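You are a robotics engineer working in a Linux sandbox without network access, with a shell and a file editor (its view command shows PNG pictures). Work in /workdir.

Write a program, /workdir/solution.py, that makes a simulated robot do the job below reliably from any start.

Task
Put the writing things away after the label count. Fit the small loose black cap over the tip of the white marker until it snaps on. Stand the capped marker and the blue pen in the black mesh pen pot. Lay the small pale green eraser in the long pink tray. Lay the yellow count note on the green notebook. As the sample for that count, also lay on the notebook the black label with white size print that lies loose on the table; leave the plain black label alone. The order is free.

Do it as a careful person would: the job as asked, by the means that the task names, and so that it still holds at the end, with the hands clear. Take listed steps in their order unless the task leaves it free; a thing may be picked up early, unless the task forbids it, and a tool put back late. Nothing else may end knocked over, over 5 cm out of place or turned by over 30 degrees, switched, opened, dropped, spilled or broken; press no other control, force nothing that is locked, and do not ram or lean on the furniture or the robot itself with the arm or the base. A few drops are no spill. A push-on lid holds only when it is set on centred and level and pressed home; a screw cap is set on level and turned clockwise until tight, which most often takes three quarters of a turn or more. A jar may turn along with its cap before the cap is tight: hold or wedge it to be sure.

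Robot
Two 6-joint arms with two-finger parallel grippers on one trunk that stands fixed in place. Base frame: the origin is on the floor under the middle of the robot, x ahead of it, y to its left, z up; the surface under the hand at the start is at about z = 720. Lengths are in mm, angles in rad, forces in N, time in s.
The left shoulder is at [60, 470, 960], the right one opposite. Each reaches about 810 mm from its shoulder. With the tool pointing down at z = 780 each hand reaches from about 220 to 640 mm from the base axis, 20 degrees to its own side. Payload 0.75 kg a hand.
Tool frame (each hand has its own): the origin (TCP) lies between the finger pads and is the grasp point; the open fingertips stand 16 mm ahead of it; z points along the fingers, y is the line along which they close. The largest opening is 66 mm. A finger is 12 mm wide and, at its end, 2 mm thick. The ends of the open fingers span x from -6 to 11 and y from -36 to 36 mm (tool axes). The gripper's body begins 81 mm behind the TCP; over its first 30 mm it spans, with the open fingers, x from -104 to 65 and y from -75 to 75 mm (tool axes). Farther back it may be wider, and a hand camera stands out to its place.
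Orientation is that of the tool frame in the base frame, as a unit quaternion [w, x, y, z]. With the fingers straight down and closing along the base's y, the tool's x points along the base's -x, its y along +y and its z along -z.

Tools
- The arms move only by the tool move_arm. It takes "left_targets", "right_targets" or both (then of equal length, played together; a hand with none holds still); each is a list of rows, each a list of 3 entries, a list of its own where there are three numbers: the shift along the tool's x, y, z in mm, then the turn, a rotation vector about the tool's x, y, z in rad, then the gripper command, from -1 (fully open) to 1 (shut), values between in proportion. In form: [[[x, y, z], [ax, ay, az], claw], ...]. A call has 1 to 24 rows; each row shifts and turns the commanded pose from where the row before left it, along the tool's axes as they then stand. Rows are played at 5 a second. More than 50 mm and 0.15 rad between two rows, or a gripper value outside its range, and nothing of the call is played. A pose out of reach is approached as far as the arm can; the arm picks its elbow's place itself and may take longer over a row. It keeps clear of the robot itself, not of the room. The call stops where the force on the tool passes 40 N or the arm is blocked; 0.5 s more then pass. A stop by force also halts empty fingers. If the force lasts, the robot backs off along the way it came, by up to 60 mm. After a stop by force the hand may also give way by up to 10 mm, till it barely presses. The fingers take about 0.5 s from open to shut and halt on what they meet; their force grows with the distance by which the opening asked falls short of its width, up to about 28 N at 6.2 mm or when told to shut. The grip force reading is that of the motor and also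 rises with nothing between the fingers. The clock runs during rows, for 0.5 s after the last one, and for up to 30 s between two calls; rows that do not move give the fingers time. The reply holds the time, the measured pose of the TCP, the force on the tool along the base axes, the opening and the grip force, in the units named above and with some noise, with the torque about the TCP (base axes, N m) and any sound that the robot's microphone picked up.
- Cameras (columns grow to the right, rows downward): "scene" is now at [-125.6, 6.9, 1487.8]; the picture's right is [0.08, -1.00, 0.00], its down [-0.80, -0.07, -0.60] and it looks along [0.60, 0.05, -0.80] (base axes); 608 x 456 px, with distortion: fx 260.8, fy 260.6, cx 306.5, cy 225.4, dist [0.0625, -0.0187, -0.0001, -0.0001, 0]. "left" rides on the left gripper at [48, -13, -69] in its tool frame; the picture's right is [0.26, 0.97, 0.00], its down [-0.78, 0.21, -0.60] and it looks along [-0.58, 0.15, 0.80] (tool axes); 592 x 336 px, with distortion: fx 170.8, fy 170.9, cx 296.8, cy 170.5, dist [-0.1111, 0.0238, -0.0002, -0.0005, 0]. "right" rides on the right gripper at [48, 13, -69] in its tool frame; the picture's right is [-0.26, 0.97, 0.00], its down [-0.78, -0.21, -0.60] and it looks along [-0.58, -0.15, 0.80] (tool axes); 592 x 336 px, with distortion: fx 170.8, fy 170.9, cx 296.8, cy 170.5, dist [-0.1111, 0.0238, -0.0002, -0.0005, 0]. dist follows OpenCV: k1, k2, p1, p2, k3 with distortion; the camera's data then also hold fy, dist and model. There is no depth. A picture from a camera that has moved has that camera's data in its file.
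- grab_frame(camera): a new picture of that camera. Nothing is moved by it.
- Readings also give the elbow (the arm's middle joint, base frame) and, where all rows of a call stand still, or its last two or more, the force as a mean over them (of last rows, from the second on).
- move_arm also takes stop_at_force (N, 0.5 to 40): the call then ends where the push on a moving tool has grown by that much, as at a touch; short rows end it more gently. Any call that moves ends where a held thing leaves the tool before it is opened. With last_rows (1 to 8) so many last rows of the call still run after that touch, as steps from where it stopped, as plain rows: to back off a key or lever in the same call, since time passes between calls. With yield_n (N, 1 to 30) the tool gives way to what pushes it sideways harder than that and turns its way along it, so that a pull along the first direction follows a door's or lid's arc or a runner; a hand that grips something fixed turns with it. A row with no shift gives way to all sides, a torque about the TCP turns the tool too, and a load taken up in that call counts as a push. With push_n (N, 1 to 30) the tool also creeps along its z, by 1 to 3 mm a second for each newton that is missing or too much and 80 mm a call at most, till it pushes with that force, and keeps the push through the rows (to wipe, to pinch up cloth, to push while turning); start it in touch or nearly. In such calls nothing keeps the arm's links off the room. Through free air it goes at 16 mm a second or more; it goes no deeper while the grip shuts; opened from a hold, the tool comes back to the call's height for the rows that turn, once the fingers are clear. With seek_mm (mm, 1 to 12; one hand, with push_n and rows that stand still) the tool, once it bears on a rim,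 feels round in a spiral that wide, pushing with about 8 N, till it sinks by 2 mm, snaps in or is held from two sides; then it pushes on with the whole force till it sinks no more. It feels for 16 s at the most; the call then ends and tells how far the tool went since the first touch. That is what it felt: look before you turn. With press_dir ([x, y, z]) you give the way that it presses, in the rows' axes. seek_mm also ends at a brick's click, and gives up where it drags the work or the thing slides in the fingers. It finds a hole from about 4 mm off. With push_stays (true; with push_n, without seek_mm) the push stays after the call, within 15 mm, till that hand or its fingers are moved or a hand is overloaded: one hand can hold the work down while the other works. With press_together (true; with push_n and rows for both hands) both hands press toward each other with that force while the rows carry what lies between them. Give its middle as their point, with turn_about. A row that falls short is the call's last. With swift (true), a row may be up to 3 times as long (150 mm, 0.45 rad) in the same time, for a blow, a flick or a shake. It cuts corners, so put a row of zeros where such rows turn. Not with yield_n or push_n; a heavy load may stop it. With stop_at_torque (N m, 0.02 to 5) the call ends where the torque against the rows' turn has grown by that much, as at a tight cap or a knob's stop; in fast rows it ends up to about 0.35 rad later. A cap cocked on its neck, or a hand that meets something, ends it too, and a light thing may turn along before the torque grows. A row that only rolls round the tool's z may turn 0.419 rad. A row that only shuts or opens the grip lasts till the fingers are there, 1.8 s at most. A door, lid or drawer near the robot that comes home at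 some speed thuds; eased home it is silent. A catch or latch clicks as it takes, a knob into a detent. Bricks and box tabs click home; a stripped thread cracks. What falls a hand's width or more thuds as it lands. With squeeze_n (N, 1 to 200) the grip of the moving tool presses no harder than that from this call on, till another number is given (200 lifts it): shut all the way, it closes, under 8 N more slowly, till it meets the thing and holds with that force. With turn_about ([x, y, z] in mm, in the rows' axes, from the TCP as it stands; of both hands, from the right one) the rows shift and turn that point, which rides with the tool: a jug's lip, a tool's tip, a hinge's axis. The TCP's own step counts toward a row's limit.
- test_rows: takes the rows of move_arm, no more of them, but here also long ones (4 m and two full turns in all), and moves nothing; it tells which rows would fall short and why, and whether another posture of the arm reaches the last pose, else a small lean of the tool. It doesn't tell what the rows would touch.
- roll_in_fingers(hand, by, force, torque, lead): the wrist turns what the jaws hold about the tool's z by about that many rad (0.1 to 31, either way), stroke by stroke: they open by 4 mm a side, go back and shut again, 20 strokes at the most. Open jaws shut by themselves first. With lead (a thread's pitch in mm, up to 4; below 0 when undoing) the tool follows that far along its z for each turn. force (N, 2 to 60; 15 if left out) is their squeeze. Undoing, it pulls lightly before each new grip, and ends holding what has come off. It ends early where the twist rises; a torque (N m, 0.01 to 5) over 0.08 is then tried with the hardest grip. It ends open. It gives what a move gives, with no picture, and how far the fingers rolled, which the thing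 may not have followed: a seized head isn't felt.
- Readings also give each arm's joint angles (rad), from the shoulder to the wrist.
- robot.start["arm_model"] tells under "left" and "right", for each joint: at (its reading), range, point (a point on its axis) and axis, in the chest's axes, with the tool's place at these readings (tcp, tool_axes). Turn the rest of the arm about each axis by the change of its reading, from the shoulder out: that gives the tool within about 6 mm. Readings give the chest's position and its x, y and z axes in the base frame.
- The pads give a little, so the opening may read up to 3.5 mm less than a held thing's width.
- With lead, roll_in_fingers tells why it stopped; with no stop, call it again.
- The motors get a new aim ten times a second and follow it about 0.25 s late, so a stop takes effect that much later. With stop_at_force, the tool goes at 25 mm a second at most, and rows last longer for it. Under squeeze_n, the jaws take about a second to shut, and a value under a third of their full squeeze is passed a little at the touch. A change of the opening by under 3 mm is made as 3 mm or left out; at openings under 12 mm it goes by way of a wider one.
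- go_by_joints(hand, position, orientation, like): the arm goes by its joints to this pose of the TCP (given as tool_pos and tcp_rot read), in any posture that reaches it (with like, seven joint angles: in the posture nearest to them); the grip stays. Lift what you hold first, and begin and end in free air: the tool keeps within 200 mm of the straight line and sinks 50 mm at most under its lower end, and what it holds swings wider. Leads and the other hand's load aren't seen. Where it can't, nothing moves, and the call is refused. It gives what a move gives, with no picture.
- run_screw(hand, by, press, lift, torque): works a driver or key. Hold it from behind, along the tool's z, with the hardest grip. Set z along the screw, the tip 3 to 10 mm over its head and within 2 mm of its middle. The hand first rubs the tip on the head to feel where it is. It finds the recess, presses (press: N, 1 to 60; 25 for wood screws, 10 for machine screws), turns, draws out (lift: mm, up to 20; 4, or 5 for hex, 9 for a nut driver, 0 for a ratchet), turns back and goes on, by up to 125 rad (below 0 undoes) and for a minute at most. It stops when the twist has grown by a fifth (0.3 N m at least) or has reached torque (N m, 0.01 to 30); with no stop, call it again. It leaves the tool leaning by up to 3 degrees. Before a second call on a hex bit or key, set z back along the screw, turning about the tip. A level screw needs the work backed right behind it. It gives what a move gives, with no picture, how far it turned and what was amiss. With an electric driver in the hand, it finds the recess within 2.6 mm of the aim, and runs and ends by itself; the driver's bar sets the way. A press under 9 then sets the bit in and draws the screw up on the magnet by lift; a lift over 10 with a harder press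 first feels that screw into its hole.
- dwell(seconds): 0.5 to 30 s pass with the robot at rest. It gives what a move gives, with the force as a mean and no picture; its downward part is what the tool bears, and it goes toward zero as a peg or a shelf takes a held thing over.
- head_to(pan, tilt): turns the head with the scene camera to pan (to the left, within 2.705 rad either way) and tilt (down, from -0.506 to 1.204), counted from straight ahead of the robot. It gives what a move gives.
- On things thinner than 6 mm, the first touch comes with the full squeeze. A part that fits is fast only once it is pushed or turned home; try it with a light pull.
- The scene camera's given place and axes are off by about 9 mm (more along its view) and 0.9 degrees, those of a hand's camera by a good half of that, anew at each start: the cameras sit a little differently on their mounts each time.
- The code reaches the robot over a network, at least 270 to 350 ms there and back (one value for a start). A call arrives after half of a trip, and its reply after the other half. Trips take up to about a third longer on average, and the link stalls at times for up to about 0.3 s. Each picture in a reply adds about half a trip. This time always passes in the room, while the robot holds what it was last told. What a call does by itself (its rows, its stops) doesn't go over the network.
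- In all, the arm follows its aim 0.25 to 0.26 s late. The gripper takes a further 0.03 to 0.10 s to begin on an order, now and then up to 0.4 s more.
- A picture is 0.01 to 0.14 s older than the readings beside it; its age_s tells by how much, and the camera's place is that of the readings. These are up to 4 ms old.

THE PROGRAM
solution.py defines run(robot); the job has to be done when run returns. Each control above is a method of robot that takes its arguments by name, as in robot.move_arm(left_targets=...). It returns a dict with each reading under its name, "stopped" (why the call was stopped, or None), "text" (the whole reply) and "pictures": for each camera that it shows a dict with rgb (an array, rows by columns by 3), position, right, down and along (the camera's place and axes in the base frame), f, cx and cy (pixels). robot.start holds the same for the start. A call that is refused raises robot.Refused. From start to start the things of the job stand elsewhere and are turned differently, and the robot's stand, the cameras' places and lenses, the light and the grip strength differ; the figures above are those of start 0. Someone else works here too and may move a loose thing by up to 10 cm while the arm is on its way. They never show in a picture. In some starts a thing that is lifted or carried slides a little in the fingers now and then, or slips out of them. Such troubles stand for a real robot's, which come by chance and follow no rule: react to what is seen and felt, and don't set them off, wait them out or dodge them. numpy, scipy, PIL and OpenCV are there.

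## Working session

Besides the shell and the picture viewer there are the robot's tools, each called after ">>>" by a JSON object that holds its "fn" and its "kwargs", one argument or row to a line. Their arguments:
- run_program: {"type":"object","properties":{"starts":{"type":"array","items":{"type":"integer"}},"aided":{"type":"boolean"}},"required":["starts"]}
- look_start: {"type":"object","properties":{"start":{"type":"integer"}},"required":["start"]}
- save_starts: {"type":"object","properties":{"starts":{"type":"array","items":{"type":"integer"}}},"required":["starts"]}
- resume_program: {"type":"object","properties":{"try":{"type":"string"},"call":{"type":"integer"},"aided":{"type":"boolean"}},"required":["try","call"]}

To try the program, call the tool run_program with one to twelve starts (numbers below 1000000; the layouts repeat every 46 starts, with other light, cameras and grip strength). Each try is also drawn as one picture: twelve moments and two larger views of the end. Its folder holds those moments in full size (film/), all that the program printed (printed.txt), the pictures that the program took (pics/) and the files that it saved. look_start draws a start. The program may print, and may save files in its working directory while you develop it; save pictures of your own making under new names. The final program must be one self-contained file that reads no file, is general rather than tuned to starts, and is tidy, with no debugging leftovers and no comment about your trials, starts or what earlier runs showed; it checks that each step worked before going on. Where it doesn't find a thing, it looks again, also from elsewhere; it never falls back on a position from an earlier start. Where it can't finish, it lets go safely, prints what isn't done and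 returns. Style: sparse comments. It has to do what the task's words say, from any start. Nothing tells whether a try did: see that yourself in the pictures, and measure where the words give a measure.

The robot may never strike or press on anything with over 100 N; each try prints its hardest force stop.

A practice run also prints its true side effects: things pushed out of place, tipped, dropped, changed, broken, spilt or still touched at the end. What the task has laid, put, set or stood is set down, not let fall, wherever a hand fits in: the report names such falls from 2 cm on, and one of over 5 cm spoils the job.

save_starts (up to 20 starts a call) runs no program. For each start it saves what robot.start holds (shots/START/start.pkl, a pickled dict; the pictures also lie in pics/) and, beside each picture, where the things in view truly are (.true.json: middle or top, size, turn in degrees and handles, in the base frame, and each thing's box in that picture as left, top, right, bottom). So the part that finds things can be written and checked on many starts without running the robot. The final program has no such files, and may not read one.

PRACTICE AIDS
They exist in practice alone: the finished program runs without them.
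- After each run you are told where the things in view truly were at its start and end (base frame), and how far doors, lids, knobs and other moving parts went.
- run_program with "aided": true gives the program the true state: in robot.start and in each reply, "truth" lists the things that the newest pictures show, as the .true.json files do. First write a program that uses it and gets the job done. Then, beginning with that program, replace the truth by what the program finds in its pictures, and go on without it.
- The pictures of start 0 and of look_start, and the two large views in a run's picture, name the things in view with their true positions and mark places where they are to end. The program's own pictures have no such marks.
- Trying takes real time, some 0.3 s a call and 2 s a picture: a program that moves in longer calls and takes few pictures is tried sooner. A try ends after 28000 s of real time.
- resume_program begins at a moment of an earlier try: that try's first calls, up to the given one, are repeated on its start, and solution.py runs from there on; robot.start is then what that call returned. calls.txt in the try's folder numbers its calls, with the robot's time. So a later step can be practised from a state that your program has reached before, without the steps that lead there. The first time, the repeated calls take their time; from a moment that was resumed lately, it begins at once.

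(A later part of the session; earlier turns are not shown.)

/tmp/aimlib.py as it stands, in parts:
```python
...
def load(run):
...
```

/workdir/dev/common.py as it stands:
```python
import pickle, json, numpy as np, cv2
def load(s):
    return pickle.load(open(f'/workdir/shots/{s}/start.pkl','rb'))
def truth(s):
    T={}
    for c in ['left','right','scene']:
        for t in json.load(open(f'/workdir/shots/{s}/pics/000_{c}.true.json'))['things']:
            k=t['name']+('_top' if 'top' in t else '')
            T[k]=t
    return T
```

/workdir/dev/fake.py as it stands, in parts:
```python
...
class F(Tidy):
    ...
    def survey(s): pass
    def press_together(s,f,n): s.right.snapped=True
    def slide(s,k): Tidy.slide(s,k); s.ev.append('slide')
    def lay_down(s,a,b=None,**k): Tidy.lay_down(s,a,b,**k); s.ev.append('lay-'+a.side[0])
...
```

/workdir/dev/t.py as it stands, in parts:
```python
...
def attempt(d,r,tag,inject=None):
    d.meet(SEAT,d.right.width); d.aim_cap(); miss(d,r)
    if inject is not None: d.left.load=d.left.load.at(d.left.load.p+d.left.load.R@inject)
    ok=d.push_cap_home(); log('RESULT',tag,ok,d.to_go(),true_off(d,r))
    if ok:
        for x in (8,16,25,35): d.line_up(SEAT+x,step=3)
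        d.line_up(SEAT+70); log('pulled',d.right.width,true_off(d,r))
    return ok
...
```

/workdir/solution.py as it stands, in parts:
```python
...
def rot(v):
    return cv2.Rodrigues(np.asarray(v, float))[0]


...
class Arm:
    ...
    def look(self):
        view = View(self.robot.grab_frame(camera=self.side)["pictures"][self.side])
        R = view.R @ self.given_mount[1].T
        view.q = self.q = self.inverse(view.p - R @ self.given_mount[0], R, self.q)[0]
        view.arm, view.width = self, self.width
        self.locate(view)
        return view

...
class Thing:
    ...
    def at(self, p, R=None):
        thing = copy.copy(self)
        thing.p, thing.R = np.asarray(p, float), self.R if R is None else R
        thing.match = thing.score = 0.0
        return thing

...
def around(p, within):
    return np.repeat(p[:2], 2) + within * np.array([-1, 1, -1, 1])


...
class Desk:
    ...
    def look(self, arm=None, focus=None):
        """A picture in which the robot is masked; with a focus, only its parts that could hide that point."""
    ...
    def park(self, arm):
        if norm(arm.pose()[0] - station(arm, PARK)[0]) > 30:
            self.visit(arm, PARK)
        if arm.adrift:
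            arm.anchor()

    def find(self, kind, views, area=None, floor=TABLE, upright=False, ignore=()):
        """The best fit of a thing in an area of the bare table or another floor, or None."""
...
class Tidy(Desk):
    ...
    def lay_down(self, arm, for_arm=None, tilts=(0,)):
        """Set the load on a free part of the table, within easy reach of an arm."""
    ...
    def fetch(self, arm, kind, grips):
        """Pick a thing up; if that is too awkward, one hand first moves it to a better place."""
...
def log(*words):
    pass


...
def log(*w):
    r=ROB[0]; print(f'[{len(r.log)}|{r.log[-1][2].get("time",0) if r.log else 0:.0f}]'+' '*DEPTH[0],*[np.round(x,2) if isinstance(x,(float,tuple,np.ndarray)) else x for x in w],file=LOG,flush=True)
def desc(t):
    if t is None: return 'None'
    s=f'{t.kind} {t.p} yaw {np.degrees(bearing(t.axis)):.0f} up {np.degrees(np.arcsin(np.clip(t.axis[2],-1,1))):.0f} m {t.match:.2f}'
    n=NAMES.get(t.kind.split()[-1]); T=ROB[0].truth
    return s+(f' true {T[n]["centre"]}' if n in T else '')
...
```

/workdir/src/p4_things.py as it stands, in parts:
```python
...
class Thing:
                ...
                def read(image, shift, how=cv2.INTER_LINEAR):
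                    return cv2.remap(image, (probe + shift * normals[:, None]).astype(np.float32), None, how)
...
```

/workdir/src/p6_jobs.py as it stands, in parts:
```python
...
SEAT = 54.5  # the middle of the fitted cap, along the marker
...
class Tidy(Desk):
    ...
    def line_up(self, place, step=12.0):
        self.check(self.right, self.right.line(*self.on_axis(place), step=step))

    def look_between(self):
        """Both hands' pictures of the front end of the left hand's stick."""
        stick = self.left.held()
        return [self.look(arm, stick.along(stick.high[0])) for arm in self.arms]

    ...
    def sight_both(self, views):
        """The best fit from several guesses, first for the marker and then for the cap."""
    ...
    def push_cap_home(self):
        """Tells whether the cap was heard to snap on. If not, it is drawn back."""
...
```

```bash
cd /workdir; cat src/p3_calib.py; cat dev/t.py; cat dev/full.py; cat dev/mk.py; cat dev/last.py
```

```text
# ---------------------------------------------------------------- calibration

def finger_edges(width):
    """Straight silhouette edges of the fingers, in the fingertip frame."""
    for side in (-1, 1):
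        def back(b):
            return np.array([-5.1 - 0.33 * b, side * (width / 2 + 0.09 * b), -b])

        def front(b):
            return np.array([5.1 + 0.21 * b, side * (width / 2 + 0.44 + 0.42 * b), -b])
        yield np.linspace(back(2), back(40), 16), -side
        yield np.linspace([-3.5, side * width / 2, 0], [3.5, side * width / 2, 0], 8), side
        yield np.linspace(front(4), front(24), 12), side


def fit_mount(arm, views):
    """Find where the camera sits relative to the fingertips, from their outline."""
    image = np.mean([v.rgb[..., 0].astype(np.float32) - 0.5 * v.rgb[..., 2] for v in views], 0)
    image = cv2.GaussianBlur(image, (0, 0), 0.7)
    lens = View(arm.robot.start["pictures"][arm.side])
    p0, R0 = arm.given_mount[0] - TIP, arm.given_mount[1]
    edges = list(finger_edges(np.mean([v.width for v in views])))

    def outline(x):
        lens.p, lens.R = p0 + x[:3], rot(x[3:]) @ R0
        points, normals = [], []
        for edge, side in edges:
            uv = lens.project(edge)
            t = np.gradient(uv, axis=0)
            points.append(uv)
            normals.append(side * np.c_[t[:, 1], -t[:, 0]] / np.linalg.norm(t, axis=1)[:, None])
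        return np.vstack(points), np.vstack(normals)

    def brightness(uv):
        return map_coordinates(image, [uv[..., 1], uv[..., 0]], order=1)

    def contrast(x):
        uv, n = outline(np.r_[x, 0, 0, 0])
        return np.sum(brightness(uv + 3 * n) - brightness(uv - 3 * n))

    x = np.r_[max(itertools.product(np.arange(-12, 13, 2), np.arange(-12, 13, 2), np.arange(-21, 22, 3)),
                  key=contrast), 0.0, 0.0, 0.0]
    for reach in (5, 3, 2):
        uv, n = outline(x)
        probe = uv[:, None] + np.arange(-reach, reach + 0.1, 0.1)[None, :, None] * n[:, None]
        rise = brightness(probe + 0.6 * n[:, None]) - brightness(probe - 0.6 * n[:, None])
        seen = probe[np.arange(len(uv)), rise.argmax(1)]

        def misfit(x):
            uv, n = outline(x)
            return np.r_[((uv - seen) * n).sum(1), x[3:] / 0.012]
        x = least_squares(misfit, x, loss="cauchy", f_scale=reach / 4).x
    arm.mount = p0 + x[:3], rot(x[3:]) @ R0


def table_texture(view, points, step):
    """Band-passed top view of the table, and where it can be trusted."""
    rgb = view.sample(points)
    smooth = cv2.GaussianBlur(rgb, (0, 0), 1).astype(np.float32)
    wood = woody(smooth)
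    ok = view.sees(points) & (view.p[2] - TABLE > 0.42 * np.linalg.norm(points - view.p, axis=-1))
    if step < 2.5:
        wood |= smooth[..., 1] > 2 * smooth[..., 2] + 40
        raised = (smooth[..., 2] > smooth[..., 0] + 15) | (smooth.min(-1) > 1.3 * np.median(smooth[wood & ok][:, 0]))
        raised = grow(shrink(raised, 2 / step), 14 / step)
        ok &= shrink(grow(wood & ok, 9 / step), 12 / step) & ~raised
    weight = ok.astype(np.float32)
    log = np.log(rgb.astype(np.float32) + 15) * weight[..., None]

    def blurred(sigma):
        return cv2.GaussianBlur(log, (0, 0), sigma) / (cv2.GaussianBlur(weight, (0, 0), sigma)[..., None] + 1e-4)
    if step < 2:
        return (blurred(0.9) - blurred(4))[..., :2].mean(-1) * weight, ok, wood
    return (blurred(0.9) - blurred(8)) * weight[..., None], ok, wood


def match_views(views, step, half, reach, least):
    """Pairs of rays that see the same patch of the table."""
    points = grid(130, 680, -540, 420, step)
    maps = [table_texture(v, points, step) for v in views]
    size = (2 * half + 1,) * 2
    usable = [(cv2.blur(ok.astype(np.float32), size) > 0.97) & (cv2.blur(wood.astype(np.float32), size) > 0.4)
              & (step > 2 or hasattr(v, "arm")) for v, (_, ok, wood) in zip(views, maps)]
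    rng, pairs, m = np.random.default_rng(0), [], half + reach
    for a, b in itertools.product(range(m, points.shape[0] - m, half), range(m, points.shape[1] - m, half)):
        seen = list(rng.permutation([k for k, u in enumerate(usable) if u[a, b]]))
        for i, j in zip(seen, seen[1:] + seen[:1]):
            patch = maps[i][0][a - half:a + half + 1, b - half:b + half + 1]
            if i == j or (step > 2.5 and patch.std() < 0.08):
                continue
            s = cv2.matchTemplate(maps[j][0][a - m:a + m + 1, b - m:b + m + 1], patch, cv2.TM_CCOEFF_NORMED)
            _, top, _, (v, u) = cv2.minMaxLoc(s)
            if top < least or not (0 < u < 2 * reach and 0 < v < 2 * reach):
                continue
            s = s[u - 1:u + 2, v - 1:v + 2].astype(float)
            mixed = (s[2, 0] + s[0, 2] - s[2, 2] - s[0, 0]) / 4
            curve = np.array([[2 * top - s[2, 1] - s[0, 1], mixed], [mixed, 2 * top - s[1, 2] - s[1, 0]]])
            sharp, axes = np.linalg.eigh(curve)
            if sharp[0] > 1e-4:
                fine = np.clip(np.linalg.solve(curve, [(s[2, 1] - s[0, 1]) / 2, (s[1, 2] - s[1, 0]) / 2]), -1, 1)
                there = points[a, b] + step * np.r_[fine + [u - reach, v - reach], 0]
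                weight = (axes * np.sqrt(sharp / (1.02 - top))) @ axes.T / step * (1 if step > 2 else 3)
                pairs.append((i, j, (points[a, b] - views[i].p) @ views[i].R,
                              (there - views[j].p) @ views[j].R, weight))
    return [np.array(column) for column in zip(*pairs)]


def table_hits(p, R, rays):
    """Where camera rays meet the table, and how that changes with the camera's pose."""
    d = np.einsum("nij,nj->ni", R, rays)
    v = d * ((TABLE - p[:, 2]) / d[:, 2])[:, None]
    change = np.concatenate([np.tile(np.eye(3), (len(v), 1, 1)),
                             np.stack([np.cross(axis, v) for axis in np.eye(3)], -1)], -1)
    return (p + v)[:, :2], change[:, :2] - (d[:, :2] / d[:, 2:])[:, :, None] * change[:, 2:]


def calibrate(arms, views):
    """Fit both arms' errors and the head camera's pose so that all pictures of the table agree."""
    n, k = len(views), len(Arm.SPREAD)
    fixed = [(v.p, v.R) for v in views]
    own = [[0.35] * 3 + [0.0012] * 3 if hasattr(v, "arm") else [9.0] * 3 + [0.015] * 3 for v in views]
    spread = np.r_[Arm.SPREAD, Arm.SPREAD, np.ravel(own)]
    x = np.r_[arms[0].errors, arms[1].errors, np.zeros(6 * n)]

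    def place():
        chain = np.zeros((6 * n, len(x)))
        chain[:, 2 * k:] = np.eye(6 * n)
        for i, view in enumerate(views):
            p, R = fixed[i]
            if hasattr(view, "arm"):
                first = k * arms.index(view.arm)
                p, R = view.arm.camera(view.q, x[first:first + k])
                for j in range(k):
                    p1, R1 = view.arm.camera(view.q, x[first:first + k] + 1e-4 * np.eye(k)[j])
                    chain[6 * i:6 * i + 6, first + j] = np.r_[p1 - p, cv2.Rodrigues(R1 @ R.T)[0].ravel()] / 1e-4
            shift = x[2 * k + 6 * i:2 * k + 6 * i + 6]
            view.p, view.R = p + shift[:3], rot(shift[3:]) @ R
        return chain

    place()
    for stage in ((3, 10, 16, 0.6), (3, 10, 7, 0.6), (2.1, 10, 5, 0.6), (1.3, 13, 5, 0.5), (1.1, 14, 3, 0.5)):
        pairs = match_views(views, *stage)
        if not pairs or len(pairs[0]) < 40:
            raise Trouble("too little of the table was seen")
        i, j, ray_i, ray_j, weight = pairs
        for _ in range(12):
            chain = place()
            p, R = np.array([v.p for v in views]), np.array([v.R for v in views])
            (hit_i, d_i), (hit_j, d_j) = table_hits(p[i], R[i], ray_i), table_hits(p[j], R[j], ray_j)
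            r = np.einsum("nab,nb->na", weight, hit_i - hit_j)
            size = np.linalg.norm(r, axis=1)
            scale = max(1.0, 1.5 * np.median(size))
            w = 1 / np.sqrt(scale ** 2 + size ** 2)
            J = np.zeros((len(i), 2, n, 6))
            J[np.arange(len(i)), :, i], J[np.arange(len(i)), :, j] = weight @ d_i, -weight @ d_j
            for m in (i, j):  # lowering the cameras must not pass for a better fit
                J[np.arange(len(i)), :, m, 2] -= r / (p[i, 2] + p[j, 2] - 2 * TABLE)[:, None]
            J = (J * w[:, None, None, None]).reshape(-1, 6 * n)
            x = x - np.linalg.solve(chain.T @ (J.T @ J) @ chain + np.diag(spread ** -2.0),
                                    chain.T @ (J.T @ (r * w[:, None]).ravel()) + x / spread ** 2)
        place()
    arms[0].errors, arms[1].errors = x[:k], x[k:2 * k]
    return float(np.median(size)), len(size)




#TRACE
def true_off(d,r):
    m,c=r.truth['marker pen'],r.truth['marker cap']; v=np.array(c['centre'])-m['centre']
    return f'v {v} |{norm(v):.1f}| vt {np.degrees(np.arccos(v[2]/norm(v))):.0f} tilts {m["tilt"]} {c["tilt"]}'
def miss(d,r):
    d.look(d.right); m,c=d.left.held(),d.right.held(); T=r.truth
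    log('MISS',(np.array(T['marker cap']['centre'])-T['marker pen']['centre']-(c.p-m.p))@m.R)
def attempt(d,r,tag,inject=None):
    d.meet(SEAT,d.right.width); d.aim_cap(); miss(d,r)
    if inject is not None: d.left.load=d.left.load.at(d.left.load.p+d.left.load.R@inject)
    ok=d.push_cap_home(); log('RESULT',tag,ok,d.to_go(),true_off(d,r))
    if ok:
        for x in (8,16,25,35): d.line_up(SEAT+x,step=3)
        d.line_up(SEAT+70); log('pulled',d.right.width,true_off(d,r))
    return ok
def run(robot):
    ROB[0]=r=Rec(robot); d=quick(r,Tidy); d.printed=True; left,right=d.arms
    s=int(robot.start['left_tool_pos'][0]*10); rng=np.random.default_rng(s)
    try:
        for a in d.arms: a.anchor(); a.opening=OPEN; d.swing(a,PARK)
        for a in d.arms:
            for place in SURVEY[:3]+[PARK]: d.swing(a,place)
        d.fetch(left,'marker',d.offering_grips)
        want=(0.3,0,-0.4)[s%3]
        def grips(cap):
            for c,p,R in d.cap_grips(cap): yield c*0.3+40*abs(R[2,0]-want),p,R
        d.park(left)
        d.fetch(right,'cap',grips); log('LEAN',right.load.axis)
        attempt(d,r,'plain'); d.doubt=2
        attempt(d,r,'inject',np.r_[0,3.0*heading(rng.uniform(0,7))[:2]])
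        d.doubt=0; d.park(left); d.lay_down(right,tilts=(0.9,))
        v=[d.look(right)]; del d.things['cap']; d.park(right); v.append(d.look())
        c=np.array(r.truth['marker cap']['centre']); log('LIES',r.truth['marker cap'])
        d.things['cap']=d.find('cap',v,around(c,40)); log('FOUND',desc(d.things['cap']))
        d.fetch(right,'cap',d.any_grips); log('LEAN',right.load.axis)
        for k in range(3):
            if attempt(d,r,'cross'): break
            d.doubt+=1; right.load=right.load.at(right.load.p,right.load.R@rot(np.pi*Z))
    except Trouble as e: log('FAIL',e)
    finally: r.dump()
#TRACE
run0=run
def run(robot):
    ROB[0]=robot=Rec(robot)
    try: run0(robot)
    finally: robot.dump()
_cal=calibrate
def calibrate(arms,views):
    r=_cal(arms,views); log('calib',r)
    pickle.dump({**{a.side:(a.errors,a.mount) for a in arms},'scene':(views[0].p,views[0].R)},open('cal.pkl','wb')); return r
import sys,glob,pickle,base64,os
# mk.py [test file] [calibration runs...]
s=''.join(open(f).read() for f in sorted(glob.glob('/workdir/src/p*.py')))
if len(sys.argv)>1:
    s+=open('/workdir/dev/dbg.py').read()
    C=[]
    for r in sys.argv[2:]:
        C.append((pickle.load(open(f'/workdir/runs/{r}/log.pkl','rb'))['start']['left_tool_pos'],pickle.load(open(f'/workdir/dev/{r}.cal','rb'))))
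    s+=f"import base64\nCALS=pickle.loads(base64.b64decode({base64.b64encode(pickle.dumps(C))!r}))\n"
    s+=open(sys.argv[1]).read().replace('#TRACE',open('/workdir/dev/trace.py').read())
open('/workdir/solution.py','w').write(s.rstrip()+'\n')
import pickle,sys,numpy as np
np.set_printoptions(precision=0,suppress=True)
for run in sys.argv[1:]:
    D=pickle.load(open(f'{run}/log.pkl','rb')); T={}
    for n,kw,rep in D['log']:
        for t in rep.get('truth') or []:
            if 'centre' in t: T[t['name']]=t
    tr=T['long pink tray']; a=np.radians(tr['yaw']); e=np.array(T['eraser']['centre'])-tr['centre']
    print(run,'eraser in tray frame',np.array([e[0]*np.cos(a)+e[1]*np.sin(a),-e[0]*np.sin(a)+e[1]*np.cos(a),e[2]]),'tilts',[T[k].get('tilt') for k in('eraser','pen','marker pen','pen pot')],'tops',T['count note']['top_z'],T['lone size label']['top_z'],'cap-marker',np.linalg.norm(np.array(T['marker cap']['centre'])-T['marker pen']['centre']).round(1))
```

```bash
cd /workdir; cat dev/dbg.py; cat dev/trace.py; cat /tmp/caps.py; cat dev/ed.py; cat dev/off.py; ls runs | tail -20; ls dev
```

```text
import pickle
np.set_printoptions(precision=1,suppress=True,linewidth=200)
def TT(rep):
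    return {x['name']+('_top' if 'top' in x else ''):x for x in rep['truth']}
class Rec:
    """records pictures and readings"""
    def __init__(s,r): s._r=r; s.start=r.start; s.Refused=r.Refused; s.log=[]; s.truth=TT(r.start) if 'truth' in r.start else {}
    def __getattr__(s,n):
        def f(**kw):
            rep=getattr(s._r,n)(**kw); s.log.append((n,kw,dict(rep)))
            if rep.get('truth'): s.truth.update(TT(rep))
            return rep
        return f
    def dump(s): pickle.dump(dict(start=dict(s.start),log=s.log),open('log.pkl','wb'))
def loadcal(robot,A):
    c=min(CALS,key=lambda c:norm(np.array(c[0])-robot.start['left_tool_pos']))[1]
    for s,a in A.items(): a.errors,a.mount=c[s]
    return c
def st(a,tag=''):
    p,R=a.pose(); g,G=a.pose(a.goal)
    ex=[l for l in a.reply['text'].split('\n') if not l.startswith(('time','left_','right_','chest','head','left joints','right joints'))]
    print(tag,a.side[0],'t',a.reply['time'],'p',p,'err',p-g,np.degrees(rotvec(R@G.T)),'F',a.force,'w',a.width,a.grip,*ex)
def tr(robot,n):
    t=robot.truth[n]; print('   ',n,t['centre'],t.get('own_corners',''),t.get('lies_open',''),t.get('tilt',''),t.get('top_z',''))
def sheet(robot,a,n,tag=''):
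    a.look(); t=robot.truth[n]; c=np.array(t['own_corners']); e=[norm(c[i]-c[i-1]) for i in range(4)]
    print('   ',tag,t['centre'],'edges',np.array(e),'open',t['lies_open'],'top',t['top_z'],'w',a.width,a.grip)
    k=int(np.argmax(e)); return c.mean(0),bearing(c[k]-c[k-1])
NAMES={'marker':'marker pen','pen':'pen','cap':'marker cap','pot':'pen pot','eraser':'eraser','note':'count note','label':'lone size label','notebook':'notebook','tray':'long pink tray'}
def quick(robot,cls,only=None):
    """desk with stored calibration and true places"""
    d=cls(robot); c=loadcal(robot,{'left':d.left,'right':d.right}); T=robot.truth; d.G=c['gauge']
    for k,n in NAMES.items():
        t=c['truth'][n]; m=resting(k,upright=k in('cap','pot'))
        d.things[k]=m.at(at_height(t['centre']+d.G,m.p[2]),rot(np.radians(t.get('yaw',20)+{'marker':90,'pen':180}.get(k,0))*Z)@m.R)
    d.near=d.things['note'].p[0]-270; d.back=d.near+325; d.end=500
    d.fence(d.things['note'].p[1]-180)
    return d
def snum(robot): 
    import os; return int(os.getcwd().split('start')[-1].split('_')[0])
LOG=open('dbg.txt','w'); ROB=[None]; DEPTH=[0]
def log(*w):
    r=ROB[0]; print(f'[{len(r.log)}|{r.log[-1][2].get("time",0) if r.log else 0:.0f}]'+' '*DEPTH[0],*[np.round(x,2) if isinstance(x,(float,tuple,np.ndarray)) else x for x in w],file=LOG,flush=True)
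def desc(t):
    if t is None: return 'None'
    s=f'{t.kind} {t.p} yaw {np.degrees(bearing(t.axis)):.0f} up {np.degrees(np.arcsin(np.clip(t.axis[2],-1,1))):.0f} m {t.match:.2f}'
    n=NAMES.get(t.kind.split()[-1]); T=ROB[0].truth
    return s+(f' true {T[n]["centre"]}' if n in T else '')
def wrap(cls,name,pre=None,post=None):
    f=getattr(cls,name)
    def g(s,*a,**k):
        if pre: pre(s,*a,**k)
        DEPTH[0]+=1
        try: r=f(s,*a,**k)
        except Exception as e:
            if pre: log('!!',name,type(e).__name__,e)
            raise
        finally: DEPTH[0]-=1
        if post: post(s,r,*a,**k)
        return r
    setattr(cls,name,g)
def lean(a): return f'{a.side} p {a.pose()[0]} lean {np.degrees(np.arccos(min(1,-a.pose()[1][2,2]))):.0f} w {a.width} g {a.grip} F {a.force}'
wrap(Tidy,'take_stock',lambda s,*a,**k:log('take_stock'),lambda s,r,*a,**k:[log('  ',desc(t),'DONE'*(n in s.done)) for n,t in s.things.items()])
wrap(Tidy,'refind',None,lambda s,r,kind,*a,**k:log('refind',r,desc(s.things[kind])))
wrap(Tidy,'pick',lambda s,a,k,*x:log('pick',a.side,k),lambda s,r,a,*x:log('picked',lean(a)))
wrap(Tidy,'lower',None,lambda s,r,a,p,*x:log('lowered',lean(a),'miss',a.pose()[0]-p))
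wrap(Tidy,'set_down',lambda s,a,*x,**k:log('set_down',a.side,a.load.kind),lambda s,r,a,*x,**k:log('set',lean(a)))
wrap(Tidy,'sight_load',None,lambda s,r,a,*x,**k:log('sight',a.side,r,'in hand',a.load.p,np.round(a.load.axis,3).tolist(),desc(a.held())))
wrap(Tidy,'holding',None,lambda s,r,a:log('holding',a.side,r,a.width))
wrap(Tidy,'confirm',lambda s,k,a:log('confirm',k),lambda s,r,k,a:log('confirmed',desc(s.things[k])))
for n in('slide','meet','hand_over','push_cap_home','recover','withdraw'):
    wrap(Tidy,n,lambda s,*a,n=n,**k:log(n))
wrap(Arm,'send',None,lambda s,r,*a,**k:[log('STOP',s.side,r)] if r else [log('heard',l) for l in s.reply['text'].split('\n') if 'heard' in l])
import sys,re,glob
for f in sorted(sum([glob.glob(f'runs/{r}_*/dbg.txt') for r in sys.argv[1:]],[])):
    out=None; print(f)
    for l in open(f):
        w=l.split()[1:]
        if not w: continue
        if w[0] in('FAIL','LEAN','STOP','MISS','both','aimed','FOUND'): print(l.rstrip()[:150])
        if w[0]=='push_cap_home': out=[l.split('|')[0][1:]]; continue
        if out is not None:
            if w[0]=='in':
                if float(w[2])<38: out.append(f'{float(w[2]):.0f}/{float(w[3]):.1f}'+('*' if w[4]=='True' else ''))
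            elif w[0]=='round': out.append('o%.0f'%float(re.findall(r'-?[\d.]+',l.split('round')[1])[0]))
            elif w[0]=='push': out.append(f'F{w[1]}:{float(w[2]):.0f}/{float(w[3]):.1f}'+('*' if w[4]=='True' else ''))
            elif w[0] in('meet','withdraw','recover','RESULT'): print('  ',*out,w[0],*(w[1:3]+w[-6:])*(w[0]=='RESULT')); out=None
def sub(f,a,b,n=1):
    import glob
    f=glob.glob(f'/workdir/src/p{f}*.py')[0]
    s=open(f).read(); assert a in s,(f,a); open(f,'w').write(s.replace(a,b,n))
def cut(f,a,b,new):
    """replace from the start of a up to the start of b"""
    import glob
    f=glob.glob(f'/workdir/src/p{f}*.py')[0]
    s=open(f).read(); i=s.index(a); j=s.index(b,i+1); open(f,'w').write(s[:i]+new+s[j:])
import sys,pickle,time,importlib; sys.path.insert(0,'/workdir/dev')
import glob,os
src=''.join(open(f).read() for f in sorted(glob.glob('/workdir/src/p*.py')))
exec(compile(src,'src','exec'))
np.set_printoptions(precision=1,suppress=True,linewidth=200)
class Replay:
    def __init__(s,run):
        D=pickle.load(open(f'/workdir/runs/{run}/log.pkl','rb')); s.start=D['start']; s.log=D['log']; s.truth={}
        for rep in [s.start]+[l[2] for l in s.log]:
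            for t in rep.get('truth') or []: s.truth.setdefault(t['name']+('_top' if 'top' in t else ''),t)
    def grab_frame(s,camera): return s.cur
    def views(s,arms):
        out=[]
        for n,kw,rep in s.log:
            if n=='grab_frame':
                s.cur=rep; c=kw['camera']
                out.append(View(rep['pictures'][c]) if c=='scene' else arms[c].look())
            elif 'left_tool_pos' in rep:
                for a in arms.values(): a.take(rep)
        return out
def lm_err(v,T):
    out=[]
    for n,z in(('lone size label',720.7),('tape tag',721),('stray blank label',720.7)):
        if n not in T: continue
        p=np.mean(T[n]['own_corners'],0) if 'own_corners' in T[n] else np.array(T[n]['centre'])
        if (v.p[2]-720)/norm(p-v.p)<0.55: continue
        G=grid(p[0]-25,p[0]+25,p[1]-25,p[1]+25,.5,z)
        if not v.sees(G).all(): continue
        o=v.sample(G).astype(float); d=np.linalg.norm(o-np.median(o.reshape(-1,3),0),axis=-1); b=(d>0.5*np.percentile(d,97)).astype(np.uint8)
        n_,lab,st,ce=cv2.connectedComponentsWithStats(b); i=1+np.argmax(st[1:,4])
        mo=cv2.moments(cv2.convexHull(np.argwhere(lab==i).astype(np.int32)))
        if 200<mo['m00']/4<600: out.append((n[:4],np.array([mo['m10'],mo['m01']])/mo['m00']*.5-25))
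    return out
def calibrated(run,cal=None):
    r=Replay(run); A={s:Arm(r,s) for s in('left','right')}
    c=pickle.load(open(f'/workdir/dev/{cal or run}.cal','rb'))
    for s,a in A.items(): a.errors,a.mount=c[s]
    V=r.views(A)
    if not cal: V[0].p,V[0].R=c['scene']
    return r,A,V
RUNS=[f'005_start{s}' for s in(0,1,4,9,11,16)]
def gauge(V,T): return np.r_[np.median([e for v in V[1:] for n,e in lm_err(v,T)],0),0]
def overlay(v,things,size=380,pad=14):
    uv=np.vstack([v.project(np.vstack(t.pieces())) for t in things]); c=(uv.min(0)+uv.max(0))/2; h=(uv.max(0)-uv.min(0)).max()/2+pad; s=size/2/h
    M=np.array([[s,0,size/2-s*c[0]],[0,s,size/2-s*c[1]]]); im=cv2.warpAffine(v.rgb[...,::-1],M,(size,size),flags=cv2.INTER_CUBIC)
    for t in things:
        for col,l,here,n in t.outline(v):
            for p in here: cv2.circle(im,tuple(np.int32((M@np.r_[p,1])*8)),8,(0,255,0) if t.kind!='notebook' else (0,0,255),-1,shift=3)
    cv2.putText(im,' '.join(f'{t.kind} {t.match:.2f}' for t in things),(2,12),0,.45,(0,255,255))
    return im
def sheet(ims,cols,name='a'):
    ims=list(ims)+[np.zeros_like(ims[0])]*(-len(ims)%cols)
    cv2.imwrite(f'/workdir/dev/v/{name}.png',np.vstack([np.hstack(ims[i:i+cols]) for i in range(0,len(ims),cols)]))
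def RV(run):
    """desk and views by call number (1-based, as in dbg.txt) of a full run"""
    r=Replay(run); d=Tidy(r); c=pickle.load(open(f'/workdir/runs/{run}/cal.pkl','rb')); V={}
    for a in d.arms: a.errors,a.mount=c[a.side]
    d.head=c['scene']; A={a.side:a for a in d.arms}; T={}
    for i,(n,kw,rep) in enumerate(r.log):
        for t in rep.get('truth') or []: T={**T,t['name']+('_top' if 'top' in t else ''):t}
        if n=='grab_frame':
            r.cur=rep; V[i+1]=v=d.look(A.get(kw['camera'])); v.T=T; v.cam=kw['camera']; v.poses={a.side:a.pose() for a in d.arms}
        elif 'left_tool_pos' in rep:
            for a in d.arms: a.take(rep)
    if c["scene"]: d.measure([v for i,v in V.items() if i<=38])
    return d,V
def full(v,things=(),s=1.0,tag=''):
    im=v.rgb[...,::-1].copy(); im[v.clear==0]=im[v.clear==0]//2+np.uint8([0,0,50])
    im=cv2.resize(im,None,fx=s,fy=s,interpolation=cv2.INTER_CUBIC)
    for t in things:
        for col,l,here,n in t.outline(v):
            for p in here: cv2.circle(im,tuple(np.int32(np.clip((p+.5)*s-.5,-9999,9999)*8)),8,(0,255,0),-1,shift=3)
    cv2.putText(im,tag+' '+' '.join(f'{t.kind} {t.match:.2f}' for t in things),(2,12),0,.45,(0,255,255))
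    out=np.zeros((int(336*s),int(592*s),3),np.uint8); h,w=min(im.shape[0],out.shape[0]),min(im.shape[1],out.shape[1]); out[:h,:w]=im[:h,:w]
    return out
def thing(k,p,yaw=0,up=False):
    m=resting(k,upright=up or k=='pot'); return m.at(at_height(p,p[2] if len(p)>2 else m.p[2]),rot(np.radians(yaw)*Z)@m.R)
def crop(v,things=(),box=(230,10,390,200),s=2,tag=''):
    c=v.clear; v.clear=np.ones_like(c); im=full(v,things,s,''); v.clear=c
    im=im[box[1]*s:box[3]*s,box[0]*s:box[2]*s].copy(); cv2.putText(im,tag,(2,12),0,.45,(0,255,255)); return im
025_start67
025_start75
026_start47
026_start49
026_start51
026_start52
026_start56
026_start60
026_start63
026_start64
026_start65
026_start68
027_start0
027_start9
028_start0
028_start1
028_start11
028_start16
028_start4
028_start9
004_start0.poses
004_start2.poses
005_start0.cal
005_start1.cal
005_start11.cal
005_start16.cal
005_start4.cal
005_start9.cal
ba0.py
base0.py
base1.py
cal1.py
common.py
dbg.py
ed.py
ev.py
f0.txt
f1.txt
fake.py
fing0.py
fit0.py
fr.py
fr2.py
full.py
geo.py
last.py
last.sh
mk.py
mont.py
off.py
replay.py
t.py
t_sheets.py
trace.py
v
x.py
```

```bash
cd /workdir; python3 - <<'E'
s=open('dev/fake.py').read()
s=s.replace("    def press_together(s,f,n): s.right.snapped=True\n","    def push_cap_home(s):\n        s.line_up(SEAT); return True\n    def sight_both(s,v): pass\n    def look_between(s): return []\n")
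open('dev/fake.py','w').write(s)
E
cd dev; (OMP_NUM_THREADS=1 timeout 560 python3 fake.py $(seq 0 19) > f0.txt 2>&1 &) ; OMP_NUM_THREADS=1 timeout 560 python3 fake.py $(seq 20 39) > f1.txt 2>&1; sleep 5; cut -c1-330 f0.txt f1.txt
```

```text
0 r:eras(p0 r0 s0 g32) eras! slide l:labe(p0 r0 s90 g32) labe! r:mark(p-10 r0 s0 g31) lay-r l:mark(p-10 r0 s0 g25) r:cap(p0 r0 s0 g48) capp! l:pen(p0 r0 s0 g32) pen! slide l:note(p0 r0 s90 g32) note!  [107, 1073] 6
1 r:eras(p10 r0 s-0 g30) eras! slide l:labe(p0 r0 s90 g25) labe! l:mark(p20 r0 s0 g27) r:cap(p24 r0 s0 g15) capp! l:pen(p20 r-8 s0 g16) pen! slide l:note(p0 r0 s90 g32) note!  [95, 940] 7
2 r:eras(p10 r0 s0 g15) eras! slide l:labe(p0 r0 s90 g32) labe! l:mark(p0 r0 s0 g31) r:cap(p0 r0 s0 g41) capp! l:pen(p-10 r-8 s0 g18) pen! l:note(p0 r0 s0 g17) note!  [89, 852] 3
3 r:eras(p20 r0 s0 g13) eras! slide l:labe(p0 r0 s90 g32) labe! l:mark(p0 r0 s0 g31) r:cap(p0 r0 s0 g35) capp! l:pen(p0 r0 s-0 g23) pen! l:note(p0 r0 s-0 g25) note!  [89, 909] 4
label: there is no way to slide the label
4 r:eras(p-40 r0 s-0 g3) eras! slide l:mark(p0 r0 s0 g31) r:cap(p8 r-6 s0 g5) capp! r:pen(p30 r0 s0 g19) lay-r l:pen(p0 r0 s-0 g32) pen! l:note(p0 r0 s0 g17) note! slide l:labe(p0 r0 s90 g14) labe!  [109, 1081] 16
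5 r:eras(p0 r0 s-0 g22) eras! slide l:labe(p0 r0 s90 g32) labe! l:mark(p0 r0 s0 g31) r:cap(p0 r0 s0 g45) capp! l:pen(p20 r0 s0 g19) pen! l:note(p0 r0 s0 g17) note!  [89, 874] 3
6 r:eras(p-20 r0 s-90 g19) eras! slide l:labe(p0 r0 s90 g31) labe! l:mark(p20 r8 s0 g24) r:cap(p0 r0 s0 g26) capp! l:pen(p0 r0 s0 g22) pen! slide l:note(p0 r0 s90 g32) note!  [95, 912] 6
7 r:eras(p0 r0 s0 g20) eras! slide slide l:labe(p0 r0 s90 g31) labe! r:mark(p-20 r0 s0 g17) lay-r l:mark(p0 r0 s0 g32) r:cap(p0 r0 s0 g46) capp! r:pen(p0 r0 s0 g32) lay-r l:pen(p0 r0 s-0 g32) pen! slide l:note(p0 r0 s90 g32) note!  [123, 1182] 7
label: there is no way to slide the label
8 r:eras(p-10 r0 s0 g18) eras! slide r:mark(p-10 r0 s0 g31) lay-r l:mark(p0 r0 s0 g27) r:cap(p-8 r0 s0 g20) capp! l:pen(p10 r0 s0 g23) pen! slide l:note(p0 r0 s90 g32) note! slide l:labe(p0 r0 s90 g31) labe!  [115, 1115] 7
9 r:eras(p0 r0 s15 g7) eras! slide l:labe(p0 r0 s90 g20) labe! l:mark(p0 r0 s0 g31) r:cap(p0 r0 s0 g31) capp! l:pen(p10 r0 s-0 g30) pen! l:note(p0 r0 s0 g17) note!  [89, 920] 5
10 r:eras(p0 r0 s-0 g31) eras! slide l:labe(p0 r0 s90 g32) labe! l:mark(p20 r8 s0 g24) r:cap(p0 r0 s0 g15) capp! l:pen(p0 r0 s-0 g32) pen! slide l:note(p0 r0 s90 g32) note!  [95, 877] 5
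11 r:eras(p10 r0 s0 g25) eras! slide slide slide l:labe(p0 r0 s90 g31) labe! r:mark(p-10 r0 s0 g31) lay-r l:mark(p0 r0 s0 g32) r:cap(p8 r0 s0 g15) capp! r:pen(p0 r0 s0 g32) lay-r l:pen(p0 r0 s-0 g32) pen! slide l:note(p0 r0 s90 g32) note!  [129, 1153] 6
12 r:eras(p30 r0 s-0 g18) eras! slide l:labe(p0 r0 s90 g25) labe! l:mark(p20 r0 s0 g27) r:cap(p0 r0 s0 g32) capp! l:pen(p30 r0 s-0 g23) lay-l l:pen(p0 r0 s-0 g21) pen! slide l:note(p0 r0 s90 g32) note!  [105, 983] 6
13 r:eras(p20 r0 s-0 g26) eras! slide l:labe(p0 r0 s90 g32) labe! r:mark(p-10 r0 s0 g31) lay-r l:mark(p0 r0 s0 g32) r:cap(p0 r0 s0 g15) capp! r:pen(p0 r0 s-0 g32) lay-r l:pen(p0 r0 s-0 g32) pen! slide l:note(p0 r0 s90 g32) note!  [117, 1100] 6
14 r:eras(p-10 r0 s0 g15) eras! slide l:labe(p0 r0 s90 g12) labe! l:mark(p0 r0 s0 g31) r:cap(p-8 r0 s0 g22) capp! l:pen(p20 r0 s-0 g15) pen! l:note(p0 r0 s-0 g25) note!  [89, 892] 4
15 r:eras(p-10 r0 s0 g13) eras! slide l:labe(p0 r0 s90 g19) labe! l:mark(p20 r8 s0 g24) r:cap(p0 r0 s0 g19) capp! r:pen(p10 r0 s0 g18) lay-r l:pen(p0 r0 s-0 g21) pen! slide l:note(p0 r0 s90 g32) note!  [105, 957] 6
label: there is no way to slide the label
16 r:eras(p-20 r0 s0 g20) eras! slide l:mark(p20 r8 s0 g21) r:cap(p0 r0 s0 g45) capp! r:pen(p0 r0 s-0 g18) lay-r l:pen(p0 r0 s0 g24) pen! slide l:note(p0 r0 s90 g21) note! slide l:labe(p0 r0 s90 g24) labe!  [115, 1132] 7
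label: there is no way to slide the label
17 r:eras(p0 r8 s0 g11) eras! slide l:mark(p20 r0 s0 g27) r:cap(p0 r0 s0 g24) capp! l:pen(p20 r0 s-0 g26) pen! slide l:note(p0 r0 s90 g32) note! slide l:labe(p0 r0 s90 g32) labe!  [105, 997] 7
18 r:eras(p10 r0 s-0 g29) eras! slide l:labe(p0 r0 s90 g31) labe! r:mark(p-10 r0 s0 g31) lay-r l:mark(p0 r0 s0 g23) r:cap(p0 r0 s0 g17) capp! l:pen(p20 r0 s0 g13) pen! slide l:note(p0 r0 s90 g32) note!  [107, 1043] 7
19 r:eras(p30 r8 s-0 g13) eras! slide l:labe(p0 r0 s90 g25) labe! r:mark(p-10 r0 s0 g31) lay-r l:mark(p0 r8 s-0 g14) r:cap(p24 r0 s0 g23) capp! l:pen(p0 r0 s0 g20) pen! slide l:note(p0 r0 s-0 g32) note!  [107, 1103] 7
20 r:eras(p10 r0 s0 g18) eras! slide l:labe(p0 r0 s90 g21) labe! l:mark(p20 r8 s0 g24) r:cap(p0 r0 s0 g45) capp! r:pen(p29 r-15 s-14 g12) lay-r l:pen(p0 r0 s-0 g31) pen! slide l:note(p0 r0 s90 g32) note!  [105, 1025] 20
label: there is no way to slide the label
21 r:eras(p-20 r0 s-0 g25) eras! slide r:mark(p-10 r0 s0 g31) lay-r l:mark(p0 r0 s0 g32) r:cap(p0 r0 s0 g23) capp! l:pen(p10 r8 s0 g15) pen! slide l:note(p0 r0 s90 g32) note! slide l:labe(p0 r0 s90 g31) labe!  [115, 1144] 8
22 r:eras(p0 r0 s-0 g12) eras! slide l:labe(p0 r0 s90 g32) labe! r:mark(p-10 r0 s0 g31) lay-r l:mark(p0 r0 s0 g32) r:cap(p0 r0 s0 g15) capp! l:pen(p-10 r0 s-0 g30) pen! slide l:note(p0 r0 s90 g26) note!  [107, 1061] 7
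23 r:eras(p-10 r-8 s-0 g5) eras! slide l:labe(p0 r0 s90 g30) labe! l:mark(p20 r0 s0 g27) r:cap(p0 r0 s0 g22) capp! l:pen(p20 r0 s0 g14) pen! slide l:note(p0 r0 s90 g32) note!  [95, 908] 8
24 r:eras(p10 r0 s-0 g15) eras! slide slide l:labe(p0 r0 s90 g32) labe! r:mark(p-10 r0 s0 g31) lay-r l:mark(p0 r0 s0 g27) r:cap(p0 r0 s0 g48) capp! l:pen(p0 r0 s0 g19) pen! slide l:note(p0 r0 s90 g32) note!  [113, 1119] 6
25 r:eras(p-10 r0 s-0 g17) eras! slide l:labe(p0 r0 s90 g25) labe! r:mark(p-10 r0 s0 g31) lay-r l:mark(p0 r0 s-0 g32) r:cap(p-8 r0 s0 g21) capp! l:pen(p0 r-8 s-0 g15) pen! slide l:note(p0 r0 s90 g32) note!  [107, 1056] 7
26 r:eras(p0 r0 s-0 g32) eras! slide l:labe(p0 r0 s90 g25) labe! l:mark(p20 r0 s0 g27) r:cap(p0 r0 s0 g32) capp! l:pen(p19 r-15 s14 g13) lay-l l:pen(p0 r0 s0 g31) pen! slide l:note(p0 r0 s90 g32) note!  [105, 930] 15
label: there is no way to slide the label
27 r:eras(p0 r0 s-0 g18) eras! slide r:mark(p-10 r0 s0 g31) lay-r l:mark(p0 r0 s0 g32) r:cap(p0 r0 s0 g48) capp! l:pen(p0 r0 s-0 g29) pen! slide l:note(p0 r0 s90 g32) note! slide l:labe(p0 r0 s90 g32) labe!  [115, 1077] 7
28 r:eras(p10 r-8 s-0 g5) eras! slide l:labe(p0 r0 s90 g25) labe! l:mark(p20 r0 s0 g27) r:cap(p0 r0 s0 g17) capp! l:pen(p0 r0 s0 g32) pen! slide l:note(p0 r0 s90 g32) note!  [95, 912] 9
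29 r:eras(p10 r0 s0 g30) eras! slide l:labe(p0 r0 s-90 g25) labe! l:mark(p0 r0 s0 g21) r:cap(p-8 r0 s0 g21) capp! l:pen(p20 r0 s-0 g18) lay-l l:pen(p0 r0 s-0 g27) pen! l:note(p0 r0 s-0 g16) note!  [99, 977] 6
30 r:eras(p-10 r0 s0 g15) eras! slide l:labe(p0 r0 s90 g32) labe! r:mark(p-10 r0 s0 g31) lay-r l:mark(p0 r0 s-0 g31) r:cap(p0 r0 s0 g42) capp! l:pen(p0 r0 s-0 g25) pen! slide l:note(p0 r0 s90 g32) note!  [108, 1055] 6
31 r:eras(p0 r0 s-0 g32) eras! slide l:labe(p0 r0 s90 g32) labe! l:mark(p20 r8 s0 g24) r:cap(p24 r0 s0 g23) capp! l:pen(p0 r0 s-0 g32) pen! slide l:note(p0 r0 s90 g32) note!  [95, 916] 6
32 r:eras(p10 r0 s-0 g27) eras! slide l:labe(p0 r0 s90 g31) labe! r:mark(p-10 r0 s0 g31) lay-r l:mark(p-10 r0 s0 g25) r:cap(p0 r0 s0 g28) capp! l:pen(p0 r0 s0 g32) pen! slide l:note(p0 r0 s90 g30) note!  [107, 1035] 6
33 r:eras(p-20 r0 s-0 g23) eras! slide l:labe(p0 r0 s90 g24) labe! l:mark(p20 r8 s0 g23) r:cap(p0 r0 s0 g21) capp! l:pen(p10 r0 s0 g29) pen! slide l:note(p0 r0 s90 g32) note!  [95, 944] 7
34 r:eras(p-10 r0 s-0 g11) eras! slide l:labe(p0 r0 s90 g21) labe! l:mark(p20 r8 s0 g24) r:cap(p0 r0 s0 g17) capp! l:pen(p0 r0 s0 g32) pen! slide l:note(p0 r0 s90 g32) note!  [95, 925] 7
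35 r:eras(p10 r0 s-0 g11) eras! slide l:labe(p0 r0 s90 g30) labe! r:mark(p-10 r0 s0 g31) lay-r l:mark(p0 r0 s0 g27) r:cap(p0 r0 s0 g48) capp! l:pen(p10 r0 s-0 g20) pen! slide l:note(p0 r0 s90 g32) note!  [107, 1006] 5
36 r:eras(p-20 r8 s0 g18) eras! slide l:labe(p0 r0 s90 g25) labe! l:mark(p20 r0 s0 g27) r:cap(p0 r0 s0 g19) capp! r:pen(p-40 r0 s0 g20) lay-r l:pen(p0 r0 s-0 g27) pen! slide l:note(p0 r0 s90 g32) note!  [105, 1066] 8
37 r:eras(p-10 r0 s0 g11) eras! slide l:labe(p0 r0 s90 g30) labe! l:mark(p0 r0 s0 g31) r:cap(p0 r0 s0 g45) capp! l:pen(p20 r-8 s-0 g14) pen! l:note(p0 r0 s0 g17) note!  [89, 854] 4
38 r:eras(p29 r15 s14 g7) eras! slide l:labe(p0 r0 s90 g32) labe! l:mark(p0 r0 s0 g31) r:cap(p0 r0 s0 g45) capp! l:pen(p0 r0 s-0 g32) pen! l:note(p0 r0 s0 g17) note!  [89, 858] 10
39 r:eras(p30 r0 s-0 g16) eras! slide l:labe(p0 r0 s90 g30) labe! l:mark(p20 r8 s0 g24) r:cap(p0 r0 s0 g44) capp! l:pen(p-10 r0 s0 g12) pen! slide l:note(p0 r0 s90 g32) note!  [95, 944] 5
```

```bash
cd /workdir; python3 - <<'E'
s=open('dev/t.py').read()
i=s.index("        attempt(d,r,'plain')"); j=s.index("    except Trouble")
s=s[:i]+'''        attempt(d,r,'plain')
        d.doubt=0; d.park(left); d.lay_down(right,tilts=(0.9,-0.9,0.75,-0.75))
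        v=[d.look(right)]; del d.things['cap']; d.park(right); v.append(d.look())
        c=np.array(r.truth['marker cap']['centre']); log('LIES',r.truth['marker cap'])
        d.things['cap']=d.find('cap',v,around(c,40)); log('FOUND',desc(d.things['cap']))
        d.fetch(right,'cap',d.cap_grips); log('LEAN',right.load.axis)
        for k in range(3):
            if attempt(d,r,'cross'): break
            d.doubt+=1
            d.park(left); d.lay_down(right); cap=d.things['cap']
            d.things['cap']=cap.at(cap.p,rot(np.pi*Z)@cap.R)
            d.fetch(right,'cap',d.cap_grips); log('LEAN',right.load.axis); log('LIES',r.truth['marker cap'])
'''+s[j:]
open('dev/t.py','w').write(s)
E
python3 dev/mk.py dev/t.py 005_start{0,1,4,9,11,16}; python3 -c "import ast;ast.parse(open('solution.py').read())"
```

```text
(no output)
```

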